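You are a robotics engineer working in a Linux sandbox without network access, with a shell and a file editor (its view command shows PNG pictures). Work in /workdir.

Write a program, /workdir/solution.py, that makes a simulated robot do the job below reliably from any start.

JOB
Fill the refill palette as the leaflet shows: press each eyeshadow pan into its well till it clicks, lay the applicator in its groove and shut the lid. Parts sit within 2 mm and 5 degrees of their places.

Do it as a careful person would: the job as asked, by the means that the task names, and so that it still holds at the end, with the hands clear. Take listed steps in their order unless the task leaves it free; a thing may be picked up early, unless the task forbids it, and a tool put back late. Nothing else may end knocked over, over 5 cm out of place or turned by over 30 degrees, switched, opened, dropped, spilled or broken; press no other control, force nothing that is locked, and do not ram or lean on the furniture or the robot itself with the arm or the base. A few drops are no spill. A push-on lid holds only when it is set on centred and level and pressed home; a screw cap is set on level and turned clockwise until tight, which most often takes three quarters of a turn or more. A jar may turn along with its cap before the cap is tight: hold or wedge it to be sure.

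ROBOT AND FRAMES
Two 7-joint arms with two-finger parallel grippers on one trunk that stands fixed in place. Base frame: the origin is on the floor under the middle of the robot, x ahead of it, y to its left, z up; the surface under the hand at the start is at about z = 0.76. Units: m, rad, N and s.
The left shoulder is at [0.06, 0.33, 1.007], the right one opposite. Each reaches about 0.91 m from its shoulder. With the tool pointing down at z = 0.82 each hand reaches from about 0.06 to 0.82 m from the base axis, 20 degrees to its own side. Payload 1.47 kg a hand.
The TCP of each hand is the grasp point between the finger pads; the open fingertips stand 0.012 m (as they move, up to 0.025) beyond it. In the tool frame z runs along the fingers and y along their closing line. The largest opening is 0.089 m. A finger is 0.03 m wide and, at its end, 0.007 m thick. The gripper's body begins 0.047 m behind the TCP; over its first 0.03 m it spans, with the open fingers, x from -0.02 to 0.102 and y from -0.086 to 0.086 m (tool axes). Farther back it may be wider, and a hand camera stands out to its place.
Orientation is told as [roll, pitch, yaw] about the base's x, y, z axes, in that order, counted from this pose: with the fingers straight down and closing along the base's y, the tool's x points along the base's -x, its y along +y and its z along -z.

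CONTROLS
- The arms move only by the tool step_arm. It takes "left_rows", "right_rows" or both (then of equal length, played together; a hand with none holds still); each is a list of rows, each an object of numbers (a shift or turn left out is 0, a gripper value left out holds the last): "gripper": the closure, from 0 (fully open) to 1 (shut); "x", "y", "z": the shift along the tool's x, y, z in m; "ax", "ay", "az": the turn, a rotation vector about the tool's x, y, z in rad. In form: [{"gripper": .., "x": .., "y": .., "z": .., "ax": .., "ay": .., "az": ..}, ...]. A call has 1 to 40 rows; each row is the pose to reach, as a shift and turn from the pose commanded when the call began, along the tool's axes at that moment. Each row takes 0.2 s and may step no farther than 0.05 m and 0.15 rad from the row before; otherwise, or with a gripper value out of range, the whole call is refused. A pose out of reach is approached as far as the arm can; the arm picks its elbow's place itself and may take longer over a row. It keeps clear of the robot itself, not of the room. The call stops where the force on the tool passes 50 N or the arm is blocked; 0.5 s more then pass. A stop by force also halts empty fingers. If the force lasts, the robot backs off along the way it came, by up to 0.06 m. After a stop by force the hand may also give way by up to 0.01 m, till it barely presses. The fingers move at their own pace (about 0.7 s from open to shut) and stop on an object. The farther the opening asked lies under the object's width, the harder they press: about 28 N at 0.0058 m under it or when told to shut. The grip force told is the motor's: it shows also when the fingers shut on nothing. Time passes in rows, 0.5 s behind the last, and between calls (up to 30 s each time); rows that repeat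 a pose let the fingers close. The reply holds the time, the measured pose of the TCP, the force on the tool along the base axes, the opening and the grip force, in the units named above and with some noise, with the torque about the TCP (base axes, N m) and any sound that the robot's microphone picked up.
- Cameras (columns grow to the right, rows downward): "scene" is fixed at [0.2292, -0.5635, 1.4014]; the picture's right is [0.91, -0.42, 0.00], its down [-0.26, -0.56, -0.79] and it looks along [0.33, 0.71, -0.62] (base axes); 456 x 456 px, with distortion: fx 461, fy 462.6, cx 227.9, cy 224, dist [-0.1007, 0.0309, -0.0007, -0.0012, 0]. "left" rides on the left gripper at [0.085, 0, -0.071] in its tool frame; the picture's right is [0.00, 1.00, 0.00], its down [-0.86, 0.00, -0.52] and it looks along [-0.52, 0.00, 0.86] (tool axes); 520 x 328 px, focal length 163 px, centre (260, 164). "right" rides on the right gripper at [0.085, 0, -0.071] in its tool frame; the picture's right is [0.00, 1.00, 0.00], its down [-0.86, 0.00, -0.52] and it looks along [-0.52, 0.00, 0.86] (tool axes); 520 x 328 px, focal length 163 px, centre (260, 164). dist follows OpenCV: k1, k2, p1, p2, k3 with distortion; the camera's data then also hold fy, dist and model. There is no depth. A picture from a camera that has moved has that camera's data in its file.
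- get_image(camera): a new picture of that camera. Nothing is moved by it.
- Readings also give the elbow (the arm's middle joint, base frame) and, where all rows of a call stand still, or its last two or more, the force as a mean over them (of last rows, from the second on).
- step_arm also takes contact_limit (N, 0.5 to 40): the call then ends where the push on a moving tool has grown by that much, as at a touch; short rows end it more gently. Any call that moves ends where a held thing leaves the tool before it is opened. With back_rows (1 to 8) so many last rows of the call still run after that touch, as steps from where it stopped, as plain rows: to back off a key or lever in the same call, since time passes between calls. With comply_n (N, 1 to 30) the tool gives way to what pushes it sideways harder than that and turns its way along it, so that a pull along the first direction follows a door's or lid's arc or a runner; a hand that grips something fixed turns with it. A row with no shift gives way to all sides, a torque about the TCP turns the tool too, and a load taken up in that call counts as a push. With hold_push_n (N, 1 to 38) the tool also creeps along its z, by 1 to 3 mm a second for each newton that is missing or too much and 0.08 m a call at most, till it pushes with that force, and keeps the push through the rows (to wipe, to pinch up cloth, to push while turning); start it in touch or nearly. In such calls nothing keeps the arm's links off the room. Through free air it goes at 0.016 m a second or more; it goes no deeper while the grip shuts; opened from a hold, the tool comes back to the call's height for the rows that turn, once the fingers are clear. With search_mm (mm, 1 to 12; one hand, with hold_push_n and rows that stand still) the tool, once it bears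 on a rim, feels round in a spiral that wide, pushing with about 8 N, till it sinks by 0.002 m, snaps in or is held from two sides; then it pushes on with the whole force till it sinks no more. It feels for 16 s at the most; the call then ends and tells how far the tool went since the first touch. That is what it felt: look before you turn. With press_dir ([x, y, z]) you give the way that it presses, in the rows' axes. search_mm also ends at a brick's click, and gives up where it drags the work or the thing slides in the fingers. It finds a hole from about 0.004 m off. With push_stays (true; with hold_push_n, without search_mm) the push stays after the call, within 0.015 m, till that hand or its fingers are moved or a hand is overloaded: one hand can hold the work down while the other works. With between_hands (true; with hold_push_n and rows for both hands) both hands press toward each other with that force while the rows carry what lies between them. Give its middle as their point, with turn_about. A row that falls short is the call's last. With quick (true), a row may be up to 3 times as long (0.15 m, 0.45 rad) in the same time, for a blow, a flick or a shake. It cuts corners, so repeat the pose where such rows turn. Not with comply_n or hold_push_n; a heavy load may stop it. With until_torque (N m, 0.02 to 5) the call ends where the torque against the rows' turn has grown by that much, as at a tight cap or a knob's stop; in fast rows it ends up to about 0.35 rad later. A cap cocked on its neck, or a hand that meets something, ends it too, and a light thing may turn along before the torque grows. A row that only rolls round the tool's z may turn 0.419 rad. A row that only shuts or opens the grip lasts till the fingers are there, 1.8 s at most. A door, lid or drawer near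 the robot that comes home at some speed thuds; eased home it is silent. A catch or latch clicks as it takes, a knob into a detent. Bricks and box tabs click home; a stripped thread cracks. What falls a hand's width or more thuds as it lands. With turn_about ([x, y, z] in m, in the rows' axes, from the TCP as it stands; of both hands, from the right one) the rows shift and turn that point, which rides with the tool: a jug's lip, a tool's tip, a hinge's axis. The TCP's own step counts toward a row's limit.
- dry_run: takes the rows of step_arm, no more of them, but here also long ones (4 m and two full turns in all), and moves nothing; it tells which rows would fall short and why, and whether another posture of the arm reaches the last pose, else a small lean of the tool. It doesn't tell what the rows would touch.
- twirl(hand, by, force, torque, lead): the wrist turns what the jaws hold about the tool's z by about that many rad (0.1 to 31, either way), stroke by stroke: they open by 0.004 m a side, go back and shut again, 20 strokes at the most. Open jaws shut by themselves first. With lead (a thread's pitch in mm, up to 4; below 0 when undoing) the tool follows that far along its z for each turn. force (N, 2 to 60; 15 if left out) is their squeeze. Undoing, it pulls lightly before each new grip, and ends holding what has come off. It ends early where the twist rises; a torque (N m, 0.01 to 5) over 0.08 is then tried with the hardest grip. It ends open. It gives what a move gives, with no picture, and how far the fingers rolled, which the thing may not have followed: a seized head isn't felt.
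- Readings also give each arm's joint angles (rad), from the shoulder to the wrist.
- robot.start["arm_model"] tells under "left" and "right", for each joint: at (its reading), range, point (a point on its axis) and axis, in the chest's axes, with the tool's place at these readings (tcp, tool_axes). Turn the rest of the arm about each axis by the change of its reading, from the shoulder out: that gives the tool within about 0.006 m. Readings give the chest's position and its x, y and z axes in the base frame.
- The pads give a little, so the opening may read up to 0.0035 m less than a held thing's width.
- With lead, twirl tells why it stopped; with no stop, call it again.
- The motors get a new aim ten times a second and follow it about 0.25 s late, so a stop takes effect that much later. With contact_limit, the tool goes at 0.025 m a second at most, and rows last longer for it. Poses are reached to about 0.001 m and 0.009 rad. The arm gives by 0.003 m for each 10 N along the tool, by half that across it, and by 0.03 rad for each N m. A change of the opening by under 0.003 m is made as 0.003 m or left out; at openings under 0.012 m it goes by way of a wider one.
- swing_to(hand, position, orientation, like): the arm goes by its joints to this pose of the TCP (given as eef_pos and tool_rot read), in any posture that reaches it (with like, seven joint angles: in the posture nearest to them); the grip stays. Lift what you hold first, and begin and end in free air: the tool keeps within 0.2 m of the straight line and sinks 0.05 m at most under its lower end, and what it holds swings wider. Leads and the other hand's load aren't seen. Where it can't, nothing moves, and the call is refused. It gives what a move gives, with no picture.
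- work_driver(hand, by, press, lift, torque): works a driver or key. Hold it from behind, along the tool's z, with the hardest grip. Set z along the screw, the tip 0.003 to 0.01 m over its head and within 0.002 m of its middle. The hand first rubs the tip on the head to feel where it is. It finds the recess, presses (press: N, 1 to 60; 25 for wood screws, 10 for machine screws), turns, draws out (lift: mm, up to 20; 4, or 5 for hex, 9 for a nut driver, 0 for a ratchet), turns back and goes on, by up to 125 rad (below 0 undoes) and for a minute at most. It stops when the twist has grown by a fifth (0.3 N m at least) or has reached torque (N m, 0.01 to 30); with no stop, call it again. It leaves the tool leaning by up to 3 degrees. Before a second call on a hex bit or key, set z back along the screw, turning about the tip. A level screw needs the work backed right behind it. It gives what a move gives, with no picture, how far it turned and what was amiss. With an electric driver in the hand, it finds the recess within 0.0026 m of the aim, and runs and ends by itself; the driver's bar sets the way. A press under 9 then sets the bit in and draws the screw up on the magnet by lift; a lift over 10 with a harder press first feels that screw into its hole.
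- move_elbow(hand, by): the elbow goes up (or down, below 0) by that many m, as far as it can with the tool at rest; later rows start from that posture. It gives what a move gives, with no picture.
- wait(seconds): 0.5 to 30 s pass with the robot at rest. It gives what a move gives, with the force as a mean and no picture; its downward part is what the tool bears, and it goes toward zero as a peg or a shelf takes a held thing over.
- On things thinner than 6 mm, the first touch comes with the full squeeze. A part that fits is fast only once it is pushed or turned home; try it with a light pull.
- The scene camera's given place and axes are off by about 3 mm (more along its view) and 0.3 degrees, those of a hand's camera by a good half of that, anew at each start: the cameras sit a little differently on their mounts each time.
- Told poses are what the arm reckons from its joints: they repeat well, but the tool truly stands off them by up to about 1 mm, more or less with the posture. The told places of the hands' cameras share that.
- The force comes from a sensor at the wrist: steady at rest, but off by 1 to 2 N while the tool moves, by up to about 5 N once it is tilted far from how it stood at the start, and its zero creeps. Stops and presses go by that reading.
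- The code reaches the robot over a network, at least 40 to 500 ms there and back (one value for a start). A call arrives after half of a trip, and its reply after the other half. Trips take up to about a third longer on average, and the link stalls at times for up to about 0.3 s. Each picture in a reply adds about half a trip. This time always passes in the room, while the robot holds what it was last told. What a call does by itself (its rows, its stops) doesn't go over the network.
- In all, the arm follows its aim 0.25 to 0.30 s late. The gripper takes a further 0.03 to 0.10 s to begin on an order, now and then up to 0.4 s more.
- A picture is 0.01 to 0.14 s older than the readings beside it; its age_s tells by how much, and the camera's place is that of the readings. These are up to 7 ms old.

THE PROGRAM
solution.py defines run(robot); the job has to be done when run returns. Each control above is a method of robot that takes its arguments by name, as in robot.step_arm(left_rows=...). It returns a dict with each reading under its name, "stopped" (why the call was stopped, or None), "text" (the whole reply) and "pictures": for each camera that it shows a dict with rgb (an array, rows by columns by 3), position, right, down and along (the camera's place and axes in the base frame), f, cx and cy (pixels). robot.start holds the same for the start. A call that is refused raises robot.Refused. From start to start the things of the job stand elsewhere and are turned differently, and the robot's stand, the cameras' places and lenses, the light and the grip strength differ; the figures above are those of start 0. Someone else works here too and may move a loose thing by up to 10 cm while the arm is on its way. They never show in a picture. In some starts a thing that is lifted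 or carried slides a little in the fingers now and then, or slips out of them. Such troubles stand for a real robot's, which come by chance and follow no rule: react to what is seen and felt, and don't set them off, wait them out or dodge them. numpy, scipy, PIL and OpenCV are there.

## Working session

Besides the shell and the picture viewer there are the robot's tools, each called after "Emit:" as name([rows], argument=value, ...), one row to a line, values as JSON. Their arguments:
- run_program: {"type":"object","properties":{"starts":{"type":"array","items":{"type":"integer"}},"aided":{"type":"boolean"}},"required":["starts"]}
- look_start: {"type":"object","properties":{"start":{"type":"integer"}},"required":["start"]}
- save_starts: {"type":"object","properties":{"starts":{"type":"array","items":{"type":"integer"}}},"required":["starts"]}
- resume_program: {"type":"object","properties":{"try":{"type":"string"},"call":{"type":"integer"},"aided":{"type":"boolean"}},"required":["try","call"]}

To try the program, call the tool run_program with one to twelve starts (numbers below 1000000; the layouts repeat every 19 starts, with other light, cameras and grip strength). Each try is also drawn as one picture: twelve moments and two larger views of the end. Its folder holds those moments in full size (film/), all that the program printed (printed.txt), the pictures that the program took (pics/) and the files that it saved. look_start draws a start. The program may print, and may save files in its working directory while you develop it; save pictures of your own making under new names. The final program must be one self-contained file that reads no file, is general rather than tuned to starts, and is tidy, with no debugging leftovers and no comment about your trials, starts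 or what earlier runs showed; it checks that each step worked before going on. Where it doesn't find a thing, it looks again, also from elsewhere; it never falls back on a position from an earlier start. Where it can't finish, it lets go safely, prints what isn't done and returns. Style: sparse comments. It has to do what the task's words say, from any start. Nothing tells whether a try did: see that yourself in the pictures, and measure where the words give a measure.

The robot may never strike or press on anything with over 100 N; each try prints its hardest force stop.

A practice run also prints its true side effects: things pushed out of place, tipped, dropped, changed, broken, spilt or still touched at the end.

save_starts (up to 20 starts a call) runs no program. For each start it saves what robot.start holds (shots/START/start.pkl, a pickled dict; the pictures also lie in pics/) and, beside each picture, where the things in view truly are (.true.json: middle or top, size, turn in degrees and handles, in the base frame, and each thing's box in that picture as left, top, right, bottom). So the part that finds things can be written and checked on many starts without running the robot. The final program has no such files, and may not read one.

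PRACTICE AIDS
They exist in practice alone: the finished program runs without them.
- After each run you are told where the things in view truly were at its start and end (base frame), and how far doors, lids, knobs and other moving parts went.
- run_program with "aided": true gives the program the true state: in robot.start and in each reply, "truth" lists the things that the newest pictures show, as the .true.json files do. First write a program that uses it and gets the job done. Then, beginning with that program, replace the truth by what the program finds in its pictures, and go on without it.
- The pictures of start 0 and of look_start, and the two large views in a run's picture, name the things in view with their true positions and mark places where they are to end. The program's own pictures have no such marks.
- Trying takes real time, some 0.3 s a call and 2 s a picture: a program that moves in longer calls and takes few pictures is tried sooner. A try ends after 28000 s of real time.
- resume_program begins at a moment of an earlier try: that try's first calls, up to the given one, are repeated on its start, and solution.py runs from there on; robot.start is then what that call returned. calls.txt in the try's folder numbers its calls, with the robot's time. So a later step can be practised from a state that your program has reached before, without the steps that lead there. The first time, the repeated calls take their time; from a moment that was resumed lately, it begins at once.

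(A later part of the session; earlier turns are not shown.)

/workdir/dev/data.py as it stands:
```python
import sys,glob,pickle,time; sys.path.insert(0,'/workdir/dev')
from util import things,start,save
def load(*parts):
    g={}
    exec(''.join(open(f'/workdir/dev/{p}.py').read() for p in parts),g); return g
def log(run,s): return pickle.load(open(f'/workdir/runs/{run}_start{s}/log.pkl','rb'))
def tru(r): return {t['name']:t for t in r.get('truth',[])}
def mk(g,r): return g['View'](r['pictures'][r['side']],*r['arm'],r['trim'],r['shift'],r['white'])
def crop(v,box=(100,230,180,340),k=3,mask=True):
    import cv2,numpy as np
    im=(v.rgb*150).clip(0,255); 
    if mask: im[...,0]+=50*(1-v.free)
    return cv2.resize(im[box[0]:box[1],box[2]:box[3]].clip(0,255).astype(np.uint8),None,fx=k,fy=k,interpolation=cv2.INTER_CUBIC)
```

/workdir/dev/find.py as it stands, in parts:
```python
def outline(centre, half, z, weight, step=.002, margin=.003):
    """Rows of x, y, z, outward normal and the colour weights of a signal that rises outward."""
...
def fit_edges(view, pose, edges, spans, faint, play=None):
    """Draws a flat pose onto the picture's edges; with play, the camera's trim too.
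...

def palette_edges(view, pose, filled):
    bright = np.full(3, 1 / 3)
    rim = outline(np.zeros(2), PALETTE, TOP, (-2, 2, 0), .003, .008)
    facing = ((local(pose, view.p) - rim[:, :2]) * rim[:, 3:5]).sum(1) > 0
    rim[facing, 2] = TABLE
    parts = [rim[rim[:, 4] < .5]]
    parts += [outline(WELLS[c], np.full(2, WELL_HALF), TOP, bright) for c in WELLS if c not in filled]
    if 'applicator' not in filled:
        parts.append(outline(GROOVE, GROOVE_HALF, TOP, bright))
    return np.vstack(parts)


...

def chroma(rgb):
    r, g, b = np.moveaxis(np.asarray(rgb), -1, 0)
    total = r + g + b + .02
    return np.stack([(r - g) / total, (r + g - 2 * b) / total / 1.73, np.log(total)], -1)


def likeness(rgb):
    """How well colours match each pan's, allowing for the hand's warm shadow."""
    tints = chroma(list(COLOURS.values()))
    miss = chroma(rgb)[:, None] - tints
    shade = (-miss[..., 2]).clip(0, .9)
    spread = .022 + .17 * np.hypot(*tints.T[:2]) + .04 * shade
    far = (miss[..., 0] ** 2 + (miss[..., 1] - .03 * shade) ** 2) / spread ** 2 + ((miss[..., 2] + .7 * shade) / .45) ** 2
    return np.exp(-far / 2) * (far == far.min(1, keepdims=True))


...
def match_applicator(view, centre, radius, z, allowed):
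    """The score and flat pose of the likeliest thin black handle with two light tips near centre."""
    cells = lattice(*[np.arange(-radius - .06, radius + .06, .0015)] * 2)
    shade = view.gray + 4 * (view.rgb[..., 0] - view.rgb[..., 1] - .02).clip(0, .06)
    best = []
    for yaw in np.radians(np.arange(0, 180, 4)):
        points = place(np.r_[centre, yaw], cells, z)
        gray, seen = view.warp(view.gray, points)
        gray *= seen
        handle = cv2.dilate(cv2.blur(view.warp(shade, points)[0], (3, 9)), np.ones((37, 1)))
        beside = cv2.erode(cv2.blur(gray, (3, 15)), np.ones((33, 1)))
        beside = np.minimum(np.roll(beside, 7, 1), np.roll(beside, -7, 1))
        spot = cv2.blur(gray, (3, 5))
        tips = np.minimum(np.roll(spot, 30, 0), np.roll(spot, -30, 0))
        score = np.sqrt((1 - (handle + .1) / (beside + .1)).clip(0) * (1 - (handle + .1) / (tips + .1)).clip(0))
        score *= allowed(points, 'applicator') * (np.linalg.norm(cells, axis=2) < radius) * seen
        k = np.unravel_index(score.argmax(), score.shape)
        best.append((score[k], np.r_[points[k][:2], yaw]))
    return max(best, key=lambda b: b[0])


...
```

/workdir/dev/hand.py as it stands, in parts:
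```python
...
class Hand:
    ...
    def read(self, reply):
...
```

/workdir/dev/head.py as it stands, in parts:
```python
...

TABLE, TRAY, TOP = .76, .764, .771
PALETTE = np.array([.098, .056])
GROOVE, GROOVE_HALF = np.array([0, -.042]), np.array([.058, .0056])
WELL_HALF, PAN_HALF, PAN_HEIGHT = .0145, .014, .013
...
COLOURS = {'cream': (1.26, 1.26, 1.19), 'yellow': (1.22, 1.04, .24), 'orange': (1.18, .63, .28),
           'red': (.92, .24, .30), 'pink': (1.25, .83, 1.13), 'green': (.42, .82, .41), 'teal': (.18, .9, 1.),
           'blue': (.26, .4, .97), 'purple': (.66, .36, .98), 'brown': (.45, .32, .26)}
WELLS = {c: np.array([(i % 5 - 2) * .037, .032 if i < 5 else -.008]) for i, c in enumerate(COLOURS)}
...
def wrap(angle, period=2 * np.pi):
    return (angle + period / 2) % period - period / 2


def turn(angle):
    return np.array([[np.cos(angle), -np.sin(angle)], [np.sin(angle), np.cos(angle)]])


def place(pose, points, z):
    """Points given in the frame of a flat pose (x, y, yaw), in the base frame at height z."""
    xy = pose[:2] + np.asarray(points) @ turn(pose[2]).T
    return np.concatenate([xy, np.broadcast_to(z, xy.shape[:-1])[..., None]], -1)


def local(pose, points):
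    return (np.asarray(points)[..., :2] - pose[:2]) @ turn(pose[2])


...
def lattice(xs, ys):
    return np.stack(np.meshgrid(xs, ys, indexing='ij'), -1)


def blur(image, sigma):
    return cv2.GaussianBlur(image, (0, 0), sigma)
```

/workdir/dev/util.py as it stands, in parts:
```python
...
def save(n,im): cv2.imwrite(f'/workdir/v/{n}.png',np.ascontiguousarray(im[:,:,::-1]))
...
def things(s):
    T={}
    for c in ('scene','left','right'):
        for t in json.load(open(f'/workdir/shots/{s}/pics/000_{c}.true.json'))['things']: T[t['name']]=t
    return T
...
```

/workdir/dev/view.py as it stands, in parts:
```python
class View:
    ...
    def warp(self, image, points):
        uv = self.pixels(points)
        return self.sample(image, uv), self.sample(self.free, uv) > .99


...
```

View /workdir/v/a.png

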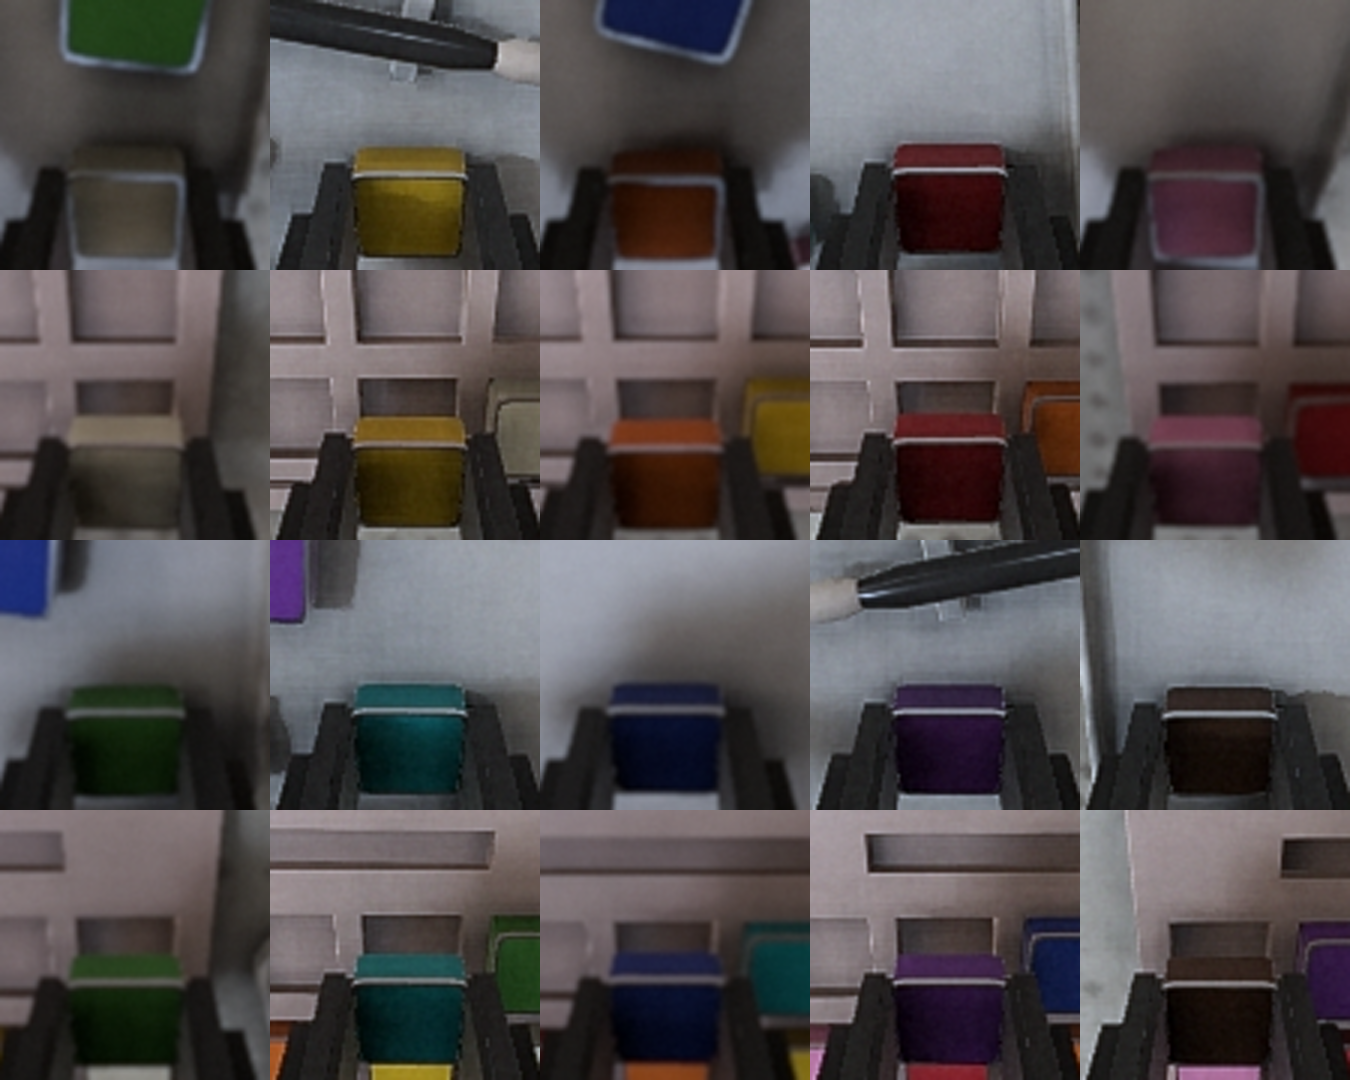

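```bash
cd /workdir && cat > t1.py <<'E'
import sys; sys.path.insert(0,'dev')
from data import *
import numpy as np, cv2
G=load('head','view','find','hand'); L=log('011',30)
ims=[crop(mk(G,L[i][1]),(40,290,130,390),2,True) for i in (48,49,50,53,54,55)]
save('a',np.vstack([np.hstack(ims[:3]),np.hstack(ims[3:])]))
E
python t1.py; grep -v TRUTH runs/011_start30/trace.txt | sed -n '/== applicator/,/SLIDE/p' | cut -c1-200
```

```text
== applicator
    l t427.5 n26 [559.8  97.4 910.7] y166.5 l-0.0 j-0.12 f[-0.3 -0.6 -0.8] w24.1  
    l t432.5 n21 [572.7 205.3 809.3] y-72.2 l-0.0 j-1.88 f[-0.1 -0.8 -0.7] w24.1  
  look 48 above applicator side -1.3
  CHEAT applicator
  found applicator [577.  218.1 -70.7] err [-0.  -0.9 -0.7] 0 68 0.9855072463768116
    l t434.8 n5 [577.  218.1 781.6] y-70.6 l-0.1 j-1.84 f[-0.3 -0.6 -0.6] w24.1  
    l t436.4 n4 [577.  217.9 773.4] y-70.6 l-0.0 j-1.84 f[-0.1 -0.6 -0.7] w24.1 {'contact_limit': 5} 
    l t437.8 n1 [577.  217.9 773.4] y-70.6 l-0.1 j-1.84 f[ 0.  -0.6 -0.7] w8.8  
  look 49 gripped applicator side -1.3
    l t440.7 n9 [510.1  26.3 796.1] y-89.1 l-0.1 j-1.97 f[-0.2 -0.6 -1. ] w8.8  
  look 50 hover side -1.3
  found palette [552.5  27.2 273. ] err [1.5 0.2 2. ] 83 80 0.62 [ 2.1 -0.   0. ]
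  found palette [585.6  27.1  91.1] err [  34.6    0.1 -179.9] 118 113 0.51 [ 4.2 -0.   0. ]
    l t447.9 n26 [545.5  25.6 909.8] y110.4 l0.0 j0.70 f[-0.1 -0.6 -1.1] w8.8  
    l t452.5 n19 [571.7  23.3 910.2] y-8.9 l-0.0 j2.72 f[-0.1 -0.9 -0.8] w8.8  
  look 51 inspect side -1.3
  found palette [551.8  26.9 271.1] err [ 0.8 -0.1  0.1] 188 217 0.94 [-0.6 -0.   0. ]
    l t459.2 n24 [536.5  24.8 852.8] y152.2 l-0.2 j0.03 f[-0.1 -0.6 -0.7] w8.8  
    l t463.8 n19 [509.1  26.6 795.8] y-89.3 l-0.2 j-1.91 f[-0.3 -0.6 -0.7] w8.8  
  look 52 hover side -1.3
  found palette [551.3  26.2 271.5] err [ 0.3 -0.8  0.5] 77 104 0.79 [ 0.6 -0.   0. ]
    l t466.3 n6 [509.   24.8 780.2] y-88.3 l-0.3 j-1.91 f[-0.1 -0.5 -0.6] w8.8  
    l t468.3 n6 [509.5  25.4 771.2] y-88.3 l0.1 j-1.90 f[ 0.  -0.8 -0.6] w8.8 {'contact_limit': 3} 
    l t470.1 n4 [508.9  25.1 771.6] y-88.3 l0.4 j-1.89 f[-2.2 -0.8  0.4] w13.7  
    l t472.1 n6 [509.5  25.3 820.4] y-88.3 l0.2 j-1.95 f[ 0.1 -0.2 -0.9] w14.0  
  look 53 laid side -1.3
  SEAT applicator [ 0.3 -0. ] 0.77 0
  found palette [550.9  26.2 271.4] err [-0.1 -0.8  0.4] 29 66 0.86 [ 2.6 -0.   0. ]
  found palette [563.5  26.3  91. ] err [  12.5   -0.7 -180. ] 56 83 0.81 [ 0.7 -0.   0. ]
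  found applicator [605.3  27.3  90.9] err [96.3  1.3 -1.1] 40 0.5405405405405406 [0.2 0.2]
SLIDE [588.5  -2.4]
```

View /workdir/v/a.png

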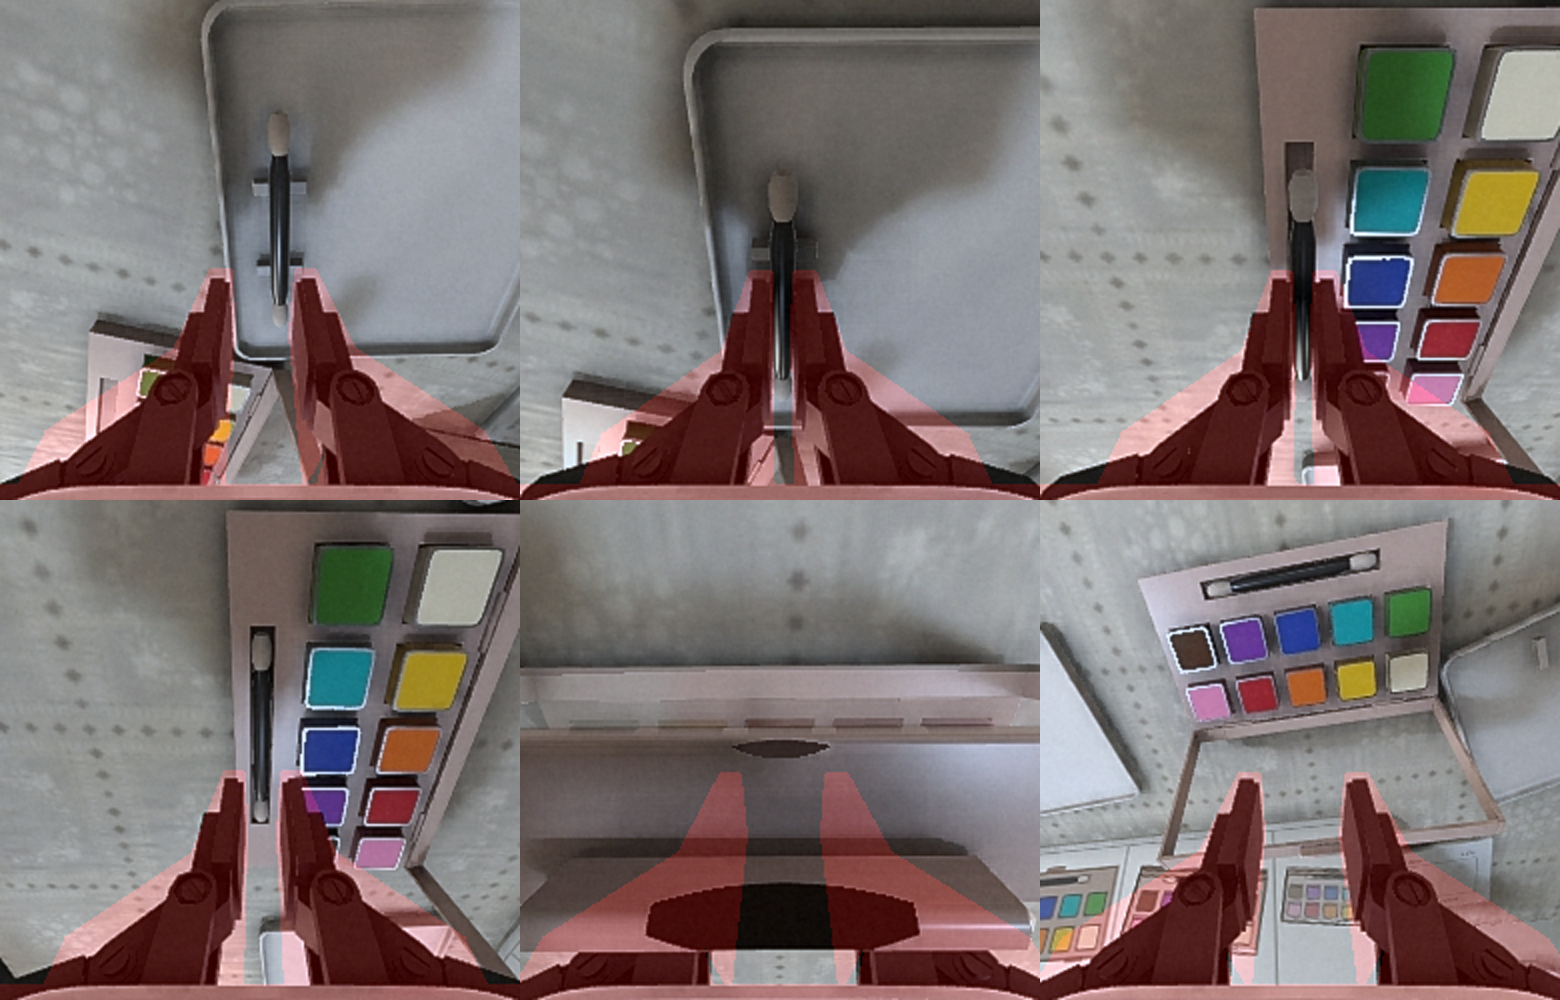

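```bash
cd /workdir && cat > t1.py <<'E'
import sys; sys.path.insert(0,'dev')
from data import *
for k,t in things(0).items():
    if 'pan' not in k: print(t)
E
python t1.py; for s in 19 20 21 22 23 24 25 26 27 28; do grep -h leaflet runs/009_start$s/trace.txt; done; tail -5 runs/011_start30/calls.txt; cat runs/011_start30/printed.txt | tail -5
```

```text
{'name': 'refill palette', 'centre': [0.513, 0.096, 0.765], 'size': [0.196, 0.112, 0.011], 'yaw': 158.0, 'tilt': 0, 'foot_top_z': [0.76, 0.771], 'box': [313, 123, 388, 192]}
{'name': 'eyeshadow applicator', 'centre': [0.535, 0.297, 0.775], 'size': [0.11, 0.009, 0.009], 'yaw': -72.0, 'tilt': 0, 'foot_top_z': [0.771, 0.78], 'box': [394, 164, 437, 176]}
{'name': 'refill palette lid', 'centre': [0.483, 0.021, 0.823], 'handles': [[0.48, 0.013, 0.881]], 'moves': 'turns', 'axis': [0.93, -0.37, 0.0], 'pivot': [0.492, 0.044, 0.771], 'now': 105.0, 'shut_open': [0.0, 105.0], 'box': [308, 122, 368, 205]}
{'name': 'left refill tray', 'centre': [0.584, 0.313, 0.765], 'size': [0.18, 0.16, 0.011], 'yaw': -72.0, 'tilt': 0, 'foot_top_z': [0.76, 0.771], 'box': [377, 152, 450, 206]}
{'name': 'right refill tray', 'centre': [0.567, -0.145, 0.765], 'size': [0.18, 0.16, 0.011], 'yaw': -92.0, 'tilt': 0, 'foot_top_z': [0.76, 0.771], 'box': [232, 152, 295, 198]}
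{'name': 'stopwatch lanyard', 'centre': [0.533, -0.289, 0.763], 'corners': [[0.545, -0.269, 0.763], [0.54, -0.268, 0.763], [0.527, -0.316, 0.763], [0.527, -0.316, 0.763]], 'top_z': 0.763}
196 503.6 s step_arm
197 503.9 s get_image
198 506.7 s step_arm
199 506.9 s get_image
200 511.5 s step_arm
not finished: the palette could not be slidgrep: runs/009_start19/trace.txt: No such file or directory
grep: runs/009_start20/trace.txt: No such file or directory
grep: runs/009_start21/trace.txt: No such file or directory
grep: runs/009_start22/trace.txt: No such file or directory
grep: runs/009_start23/trace.txt: No such file or directory
grep: runs/009_start24/trace.txt: No such file or directory
grep: runs/009_start25/trace.txt: No such file or directory
grep: runs/009_start26/trace.txt: No such file or directory
grep: runs/009_start27/trace.txt: No such file or directory
grep: runs/009_start28/trace.txt: No such file or directory
```

```bash
cd /workdir && cp -r dev dev_bak1 && python - <<'E'
import re
p='dev/find.py'; s=open(p).read()
a=s.index('def palette_edges'); b=s.index('def chroma')
s=s[:a]+'''def hollow_edges(filled):
    bright = np.full(3, 1 / 3)
    parts = [outline(WELLS[c], np.full(2, WELL_HALF), TOP, bright) for c in WELLS if c not in filled]
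    return np.vstack(parts + [outline(GROOVE, GROOVE_HALF, TOP, bright)])


def top_edges(centre, z, tint, step):
    hue = tint - np.mean(tint)
    return outline(centre, np.full(2, .013), z, -hue / max(hue @ hue, .02), step, .004)


def block(pose, centre, half, low, high):
    corners = centre + lattice([-1, 1], [-1, 1]).reshape(-1, 2) * half
    return np.vstack([place(pose, corners, z) for z in (low, high)])


def match_palette(view, filled, centre, radius, yaws, step):
    """The flat pose near centre where the wells, the groove, the seated pans and the pink top match best."""
    n = int(.115 / step)
    axis = np.arange(-n - int(radius / step), n + int(radius / step) + 1) * step
    rgb, seen = view.warp(view.rgb, place(np.r_[centre, 0], lattice(axis, axis), TOP))
    gray = np.log(blur(rgb.mean(2), .0012 / step) + .1)
    slope = np.stack(np.gradient(gray, step), -1)
    slope /= np.hypot(np.linalg.norm(slope, axis=2, keepdims=True), 25)
    redness = (rgb[..., 0] - rgb[..., 1]) / (rgb.sum(2) + .1)
    pink = np.interp(redness, [.008, .022, .06, .09], [-1, 1, 1, 0])
    seen = cv2.erode(seen.astype(np.uint8), np.ones((3, 3)))
    image = (np.dstack([slope, pink]) * seen[..., None]).astype(np.float32)
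    rgb, seen = view.warp(view.rgb, place(np.r_[centre, 0], lattice(axis, axis), SEATED))
    tops = cv2.blur(likeness(rgb) * seen[..., None], (int(.013 / step) * 2 + 1,) * 2)
    edges, cells = hollow_edges(filled), lattice(*[np.arange(-n, n + 1) * step] * 2)
    best = []
    for yaw in yaws:
        model = np.zeros((2 * n + 1, 2 * n + 1, 3), np.float32)
        i, j = (edges[:, :2] @ turn(yaw).T / step + n).round().astype(int).T
        np.add.at(model, (i, j), np.c_[edges[:, 3:5] @ turn(yaw).T, 0 * i])
        inside = cells @ turn(yaw)
        beyond = (abs(inside) - PALETTE).max(2)
        model[..., 2] = ((beyond < 0) - 2. * (beyond > .004) * (beyond < .016) * (inside[..., 1] < .04)) * step ** 2 * 6e3
        score = cv2.matchTemplate(image, model, cv2.TM_CCORR)
        for k, colour in enumerate(COLOURS):
            if colour in filled:
                i, j = (turn(yaw) @ WELLS[colour] / step + n).round().astype(int)
                score += 80 * tops[i:i + len(score), j:j + len(score), k]
        i, j = np.unravel_index(score.argmax(), score.shape)
        best.append((score[i, j], np.r_[centre + axis[[i + n, j + n]], yaw]))
    return max(best, key=lambda b: b[0])


def fit_palette(view, pose, filled, play=None):
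    rim = outline(np.zeros(2), PALETTE, TOP, (-2, 2, 0), .003, .008)
    rim[((local(pose, view.p) - rim[:, :2]) * rim[:, 3:5]).sum(1) > 0, 2] = TABLE
    edges = np.vstack([rim[rim[:, 4] < .5], hollow_edges(filled)])
    seated = [colour for colour in WELLS if colour in filled]
    rise = (SEATED - edges[:, 2:3]) / (view.p[2] - edges[:, 2:3])
    sight = [edges[:, :2] + k * rise * (local(pose, view.p) - edges[:, :2]) for k in (0, 1)]
    covered = np.zeros(len(edges), bool)
    for colour in seated:
        covered |= (abs(np.subtract(sight, WELLS[colour])).max(2) < PAN_HALF + .003).any(0)
    tops = [top_edges(WELLS[c], SEATED, np.array(COLOURS[c]), .003) for c in seated if c != 'cream']
    return fit_edges(view, pose, np.vstack([edges[~covered], *tops]), (3, 2, 1.5), .015, play)


'''+s[b:]
s=s.replace('''    miss = chroma(rgb)[:, None] - tints''','''    miss = chroma(rgb)[..., None, :] - tints''').replace("(far == far.min(1, keepdims=True))","(far == far.min(-1, keepdims=True))")
s=s.replace('''        gray *= seen
        handle = cv2.dilate(cv2.blur(view.warp(shade, points)[0], (3, 9)), np.ones((37, 1)))
        beside = cv2.erode(cv2.blur(gray, (3, 15)), np.ones((33, 1)))
''','''        handle = cv2.dilate(cv2.blur(np.where(seen, view.warp(shade, points)[0], .3), (3, 9)), np.ones((37, 1)))
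        gray[~seen] = .7
        beside = cv2.erode(cv2.blur(gray, (3, 15)), np.ones((33, 1)))
''')
open(p,'w').write(s)
p='dev/head.py'; s=open(p).read()
s=s.replace("TABLE, TRAY, TOP = .76, .764, .771","TABLE, TRAY, TOP, SEATED = .76, .764, .771, .779")
open(p,'w').write(s)
E
cat > t2.py <<'E'
import sys; sys.path.insert(0,'dev')
from data import *
import numpy as np, cv2
np.set_printoptions(precision=1,suppress=True)
G=load('head','view','find','hand'); L=log(sys.argv[1],int(sys.argv[2])); wrap=G['wrap']
for i,(tag,r) in enumerate(L):
    t=tru(r).get('refill palette')
    if t and tag.split()[0] in('hover','seated','inspect','laid','slid'):
        T=np.r_[t['centre'][:2],np.radians(t['yaw'])]; out=[]
        f=list(r['filled'])+([tag.split()[1]] if tag.startswith('seated') else [])
        for rad,yaws,step in ((.015,T[2]+.03+np.radians(np.arange(-6,7,2)),.001),(.13,G['ALL_WAYS'],.002)):
            v=mk(G,r); t0=time.time()
            sc,p=G['match_palette'](v,f,T[:2]+[.004,-.003],rad,yaws,step)
            p,c,sh=G['fit_palette'](v,p,f,(.001,.0001,.0001))
            out.append(f"{sc:4.0f} {c:3d} {sh:.2f} {np.r_[(p-T)[:2]*1000,np.degrees(wrap(p[2]-T[2]))]} {time.time()-t0:.1f}s")
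        print(i,r['side'][0],tag,len(f),' | '.join(out))
    if tag=='above applicator':
        t=tru(r)['eyeshadow applicator']; v=mk(G,r)
        print(G['match_applicator'](v,np.array(t['centre'][:2])+.005,.04,.775,lambda p,n:1),t['centre'],t['yaw'])
E
python t2.py 011 30
```

```text
4 l inspect 0  737 720 0.93 [ 1.6 -0.4 -0.3] 0.2s |  711 721 0.93 [ 1.6 -0.4 -0.3] 0.7s
5 r inspect 0  748 734 0.95 [ 3.  -0.2 -0.2] 0.2s |  710 735 0.95 [ 3.  -0.2 -0.2] 0.8s
8 r hover 0  657 634 0.88 [ 2.9 -0.1 -0.1] 0.2s |  602 637 0.88 [ 2.9 -0.1 -0.1] 0.7s
9 r seated cream 1  717 653 0.94 [ 2.5 -0.1  0.3] 0.2s |  679 654 0.94 [ 2.5 -0.2  0.3] 0.6s
12 l hover 1  657 606 0.88 [ 1.2 -0.4  0.2] 0.1s |  609 611 0.88 [ 1.2 -0.4  0.2] 0.6s
13 l seated yellow 2  690 620 0.93 [ 1.  -0.1  0.4] 0.1s |  649 617 0.92 [ 0.9 -0.3  0.5] 0.7s
16 r hover 2  639 601 0.91 [ 2.4 -0.2  0.4] 0.2s |  617 597 0.91 [ 2.4 -0.2  0.4] 0.7s
17 r seated orange 3  671 596 0.92 [ 3.  -0.3  0.4] 0.2s |  662 601 0.93 [ 3.  -0.3  0.4] 0.7s
20 l hover 3  674 551 0.88 [ 1.6 -0.6  0.4] 0.2s |  652 552 0.89 [ 1.6 -0.6  0.4] 0.7s
21 l seated red 4  732 569 0.92 [ 1.1 -0.7  0.3] 0.2s |  704 571 0.93 [ 1.1 -0.7  0.3] 0.7s
24 r hover 4  627 538 0.90 [ 2.  -1.1  0.4] 0.2s |  624 535 0.89 [ 2.  -1.1  0.4] 0.7s
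25 r seated pink 5  666 512 0.88 [ 2.7 -0.1 -0. ] 0.2s |  648 516 0.88 [ 2.7 -0.2 -0. ] 0.7s
28 r hover 5  657 456 0.85 [ 2.9  0.  -0. ] 0.1s |  627 460 0.85 [ 2.9 -0.  -0. ] 0.6s
29 r seated green 6  703 448 0.88 [ 2.4 -0.5  0.3] 0.1s |  704 445 0.87 [ 2.4 -0.5  0.3] 0.6s
32 l hover 6  610 434 0.84 [ 1.  -0.3  0.2] 0.1s |  587 440 0.85 [ 1.  -0.4  0.3] 0.7s
33 l seated teal 7  662 433 0.85 [1.6 0.3 0.1] 0.1s |  654 432 0.85 [1.6 0.3 0.1] 0.6s
36 r hover 7  569 387 0.82 [2.7 0.  0.1] 0.1s |  552 396 0.84 [2.7 0.  0.1] 0.6s
37 r hover 7  602 391 0.79 [ 2.3 -0.2 -0.2] 0.1s |  543 392 0.79 [ 2.3 -0.2 -0.2] 0.6s
38 r hover 7  577 373 0.79 [ 2.  -0.2 -0.2] 0.1s |  538 377 0.79 [ 2.  -0.3 -0.2] 0.7s
39 r seated blue 8  584 389 0.88 [2.8 0.1 0.5] 0.1s |  565 382 0.86 [2.8 0.1 0.5] 0.7s
42 l hover 8  597 331 0.78 [ 1.4 -0.   0.4] 0.2s |  591 330 0.78 [ 1.4 -0.1  0.4] 0.7s
43 l seated purple 9  672 361 0.86 [ 0.8  0.2 -0.3] 0.2s |  639 361 0.86 [ 0.8  0.3 -0.3] 0.8s
46 l hover 9  694 327 0.79 [ 0.6  0.1 -0.4] 0.2s |  681 321 0.78 [ 0.6  0.1 -0.4] 0.7s
47 l seated brown 10  732 355 0.86 [ 0.9 -0.2  0.1] 0.1s |  733 354 0.86 [ 0.9 -0.2  0.1] 0.7s
(np.float32(0.3977962), array([0.6, 0.2, 2. ])) [0.577, 0.219, 0.775] -70.0
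50 l hover 10  568 231 0.72 [-0.1 -1.  -0. ] 0.1s |  589 242 0.76 [ 0.1 -1.7 -0. ] 0.7s
51 l inspect 10  749 446 0.88 [ 0.9 -0.4  0.1] 0.1s |  766 447 0.89 [ 0.9 -0.4  0.1] 0.7s
52 l hover 10  567 216 0.66 [-0.2 -1.3  0. ] 0.2s |  580 225 0.69 [-0.1 -1.5  0. ] 0.7s
53 l laid 10  641 300 0.79 [ 0.1 -1.6  0.1] 0.2s |  667 298 0.78 [ 0.1 -1.6  0.1] 0.7s
54 l hover 11  143  54 0.16 [14.   9.6 -0.4] 0.2s |  195  87 0.19 [  28.8   71.  -177.2] 0.7s
55 l inspect 11  778 450 0.89 [ 1.1 -0.4  0. ] 0.1s |  805 452 0.90 [ 1.1 -0.4  0. ] 0.8s
56 l hover 11  651 364 0.86 [1.6 0.2 0.1] 0.2s |  661 373 0.88 [1.6 0.2 0.1] 0.7s
57 l slid 11  667 360 0.85 [ 1.4 -0.3  0.1] 0.2s |  678 360 0.85 [ 1.5 -0.3  0.1] 0.7s
58 l hover 11  661 353 0.83 [ 1.3 -0.3  0. ] 0.1s |  669 353 0.83 [ 1.3 -0.3  0.1] 0.6s
59 l inspect 11  788 460 0.91 [ 1.  -0.2  0.1] 0.1s |  814 459 0.91 [ 1.  -0.2  0.1] 0.7s
60 l hover 11  646 347 0.81 [ 1.2 -0.   0.2] 0.2s |  666 352 0.82 [ 1.2 -0.   0.2] 0.7s
61 l inspect 11  784 460 0.91 [ 1.1 -0.4  0.1] 0.1s |  811 457 0.91 [ 1.1 -0.4  0.1] 0.7s
```

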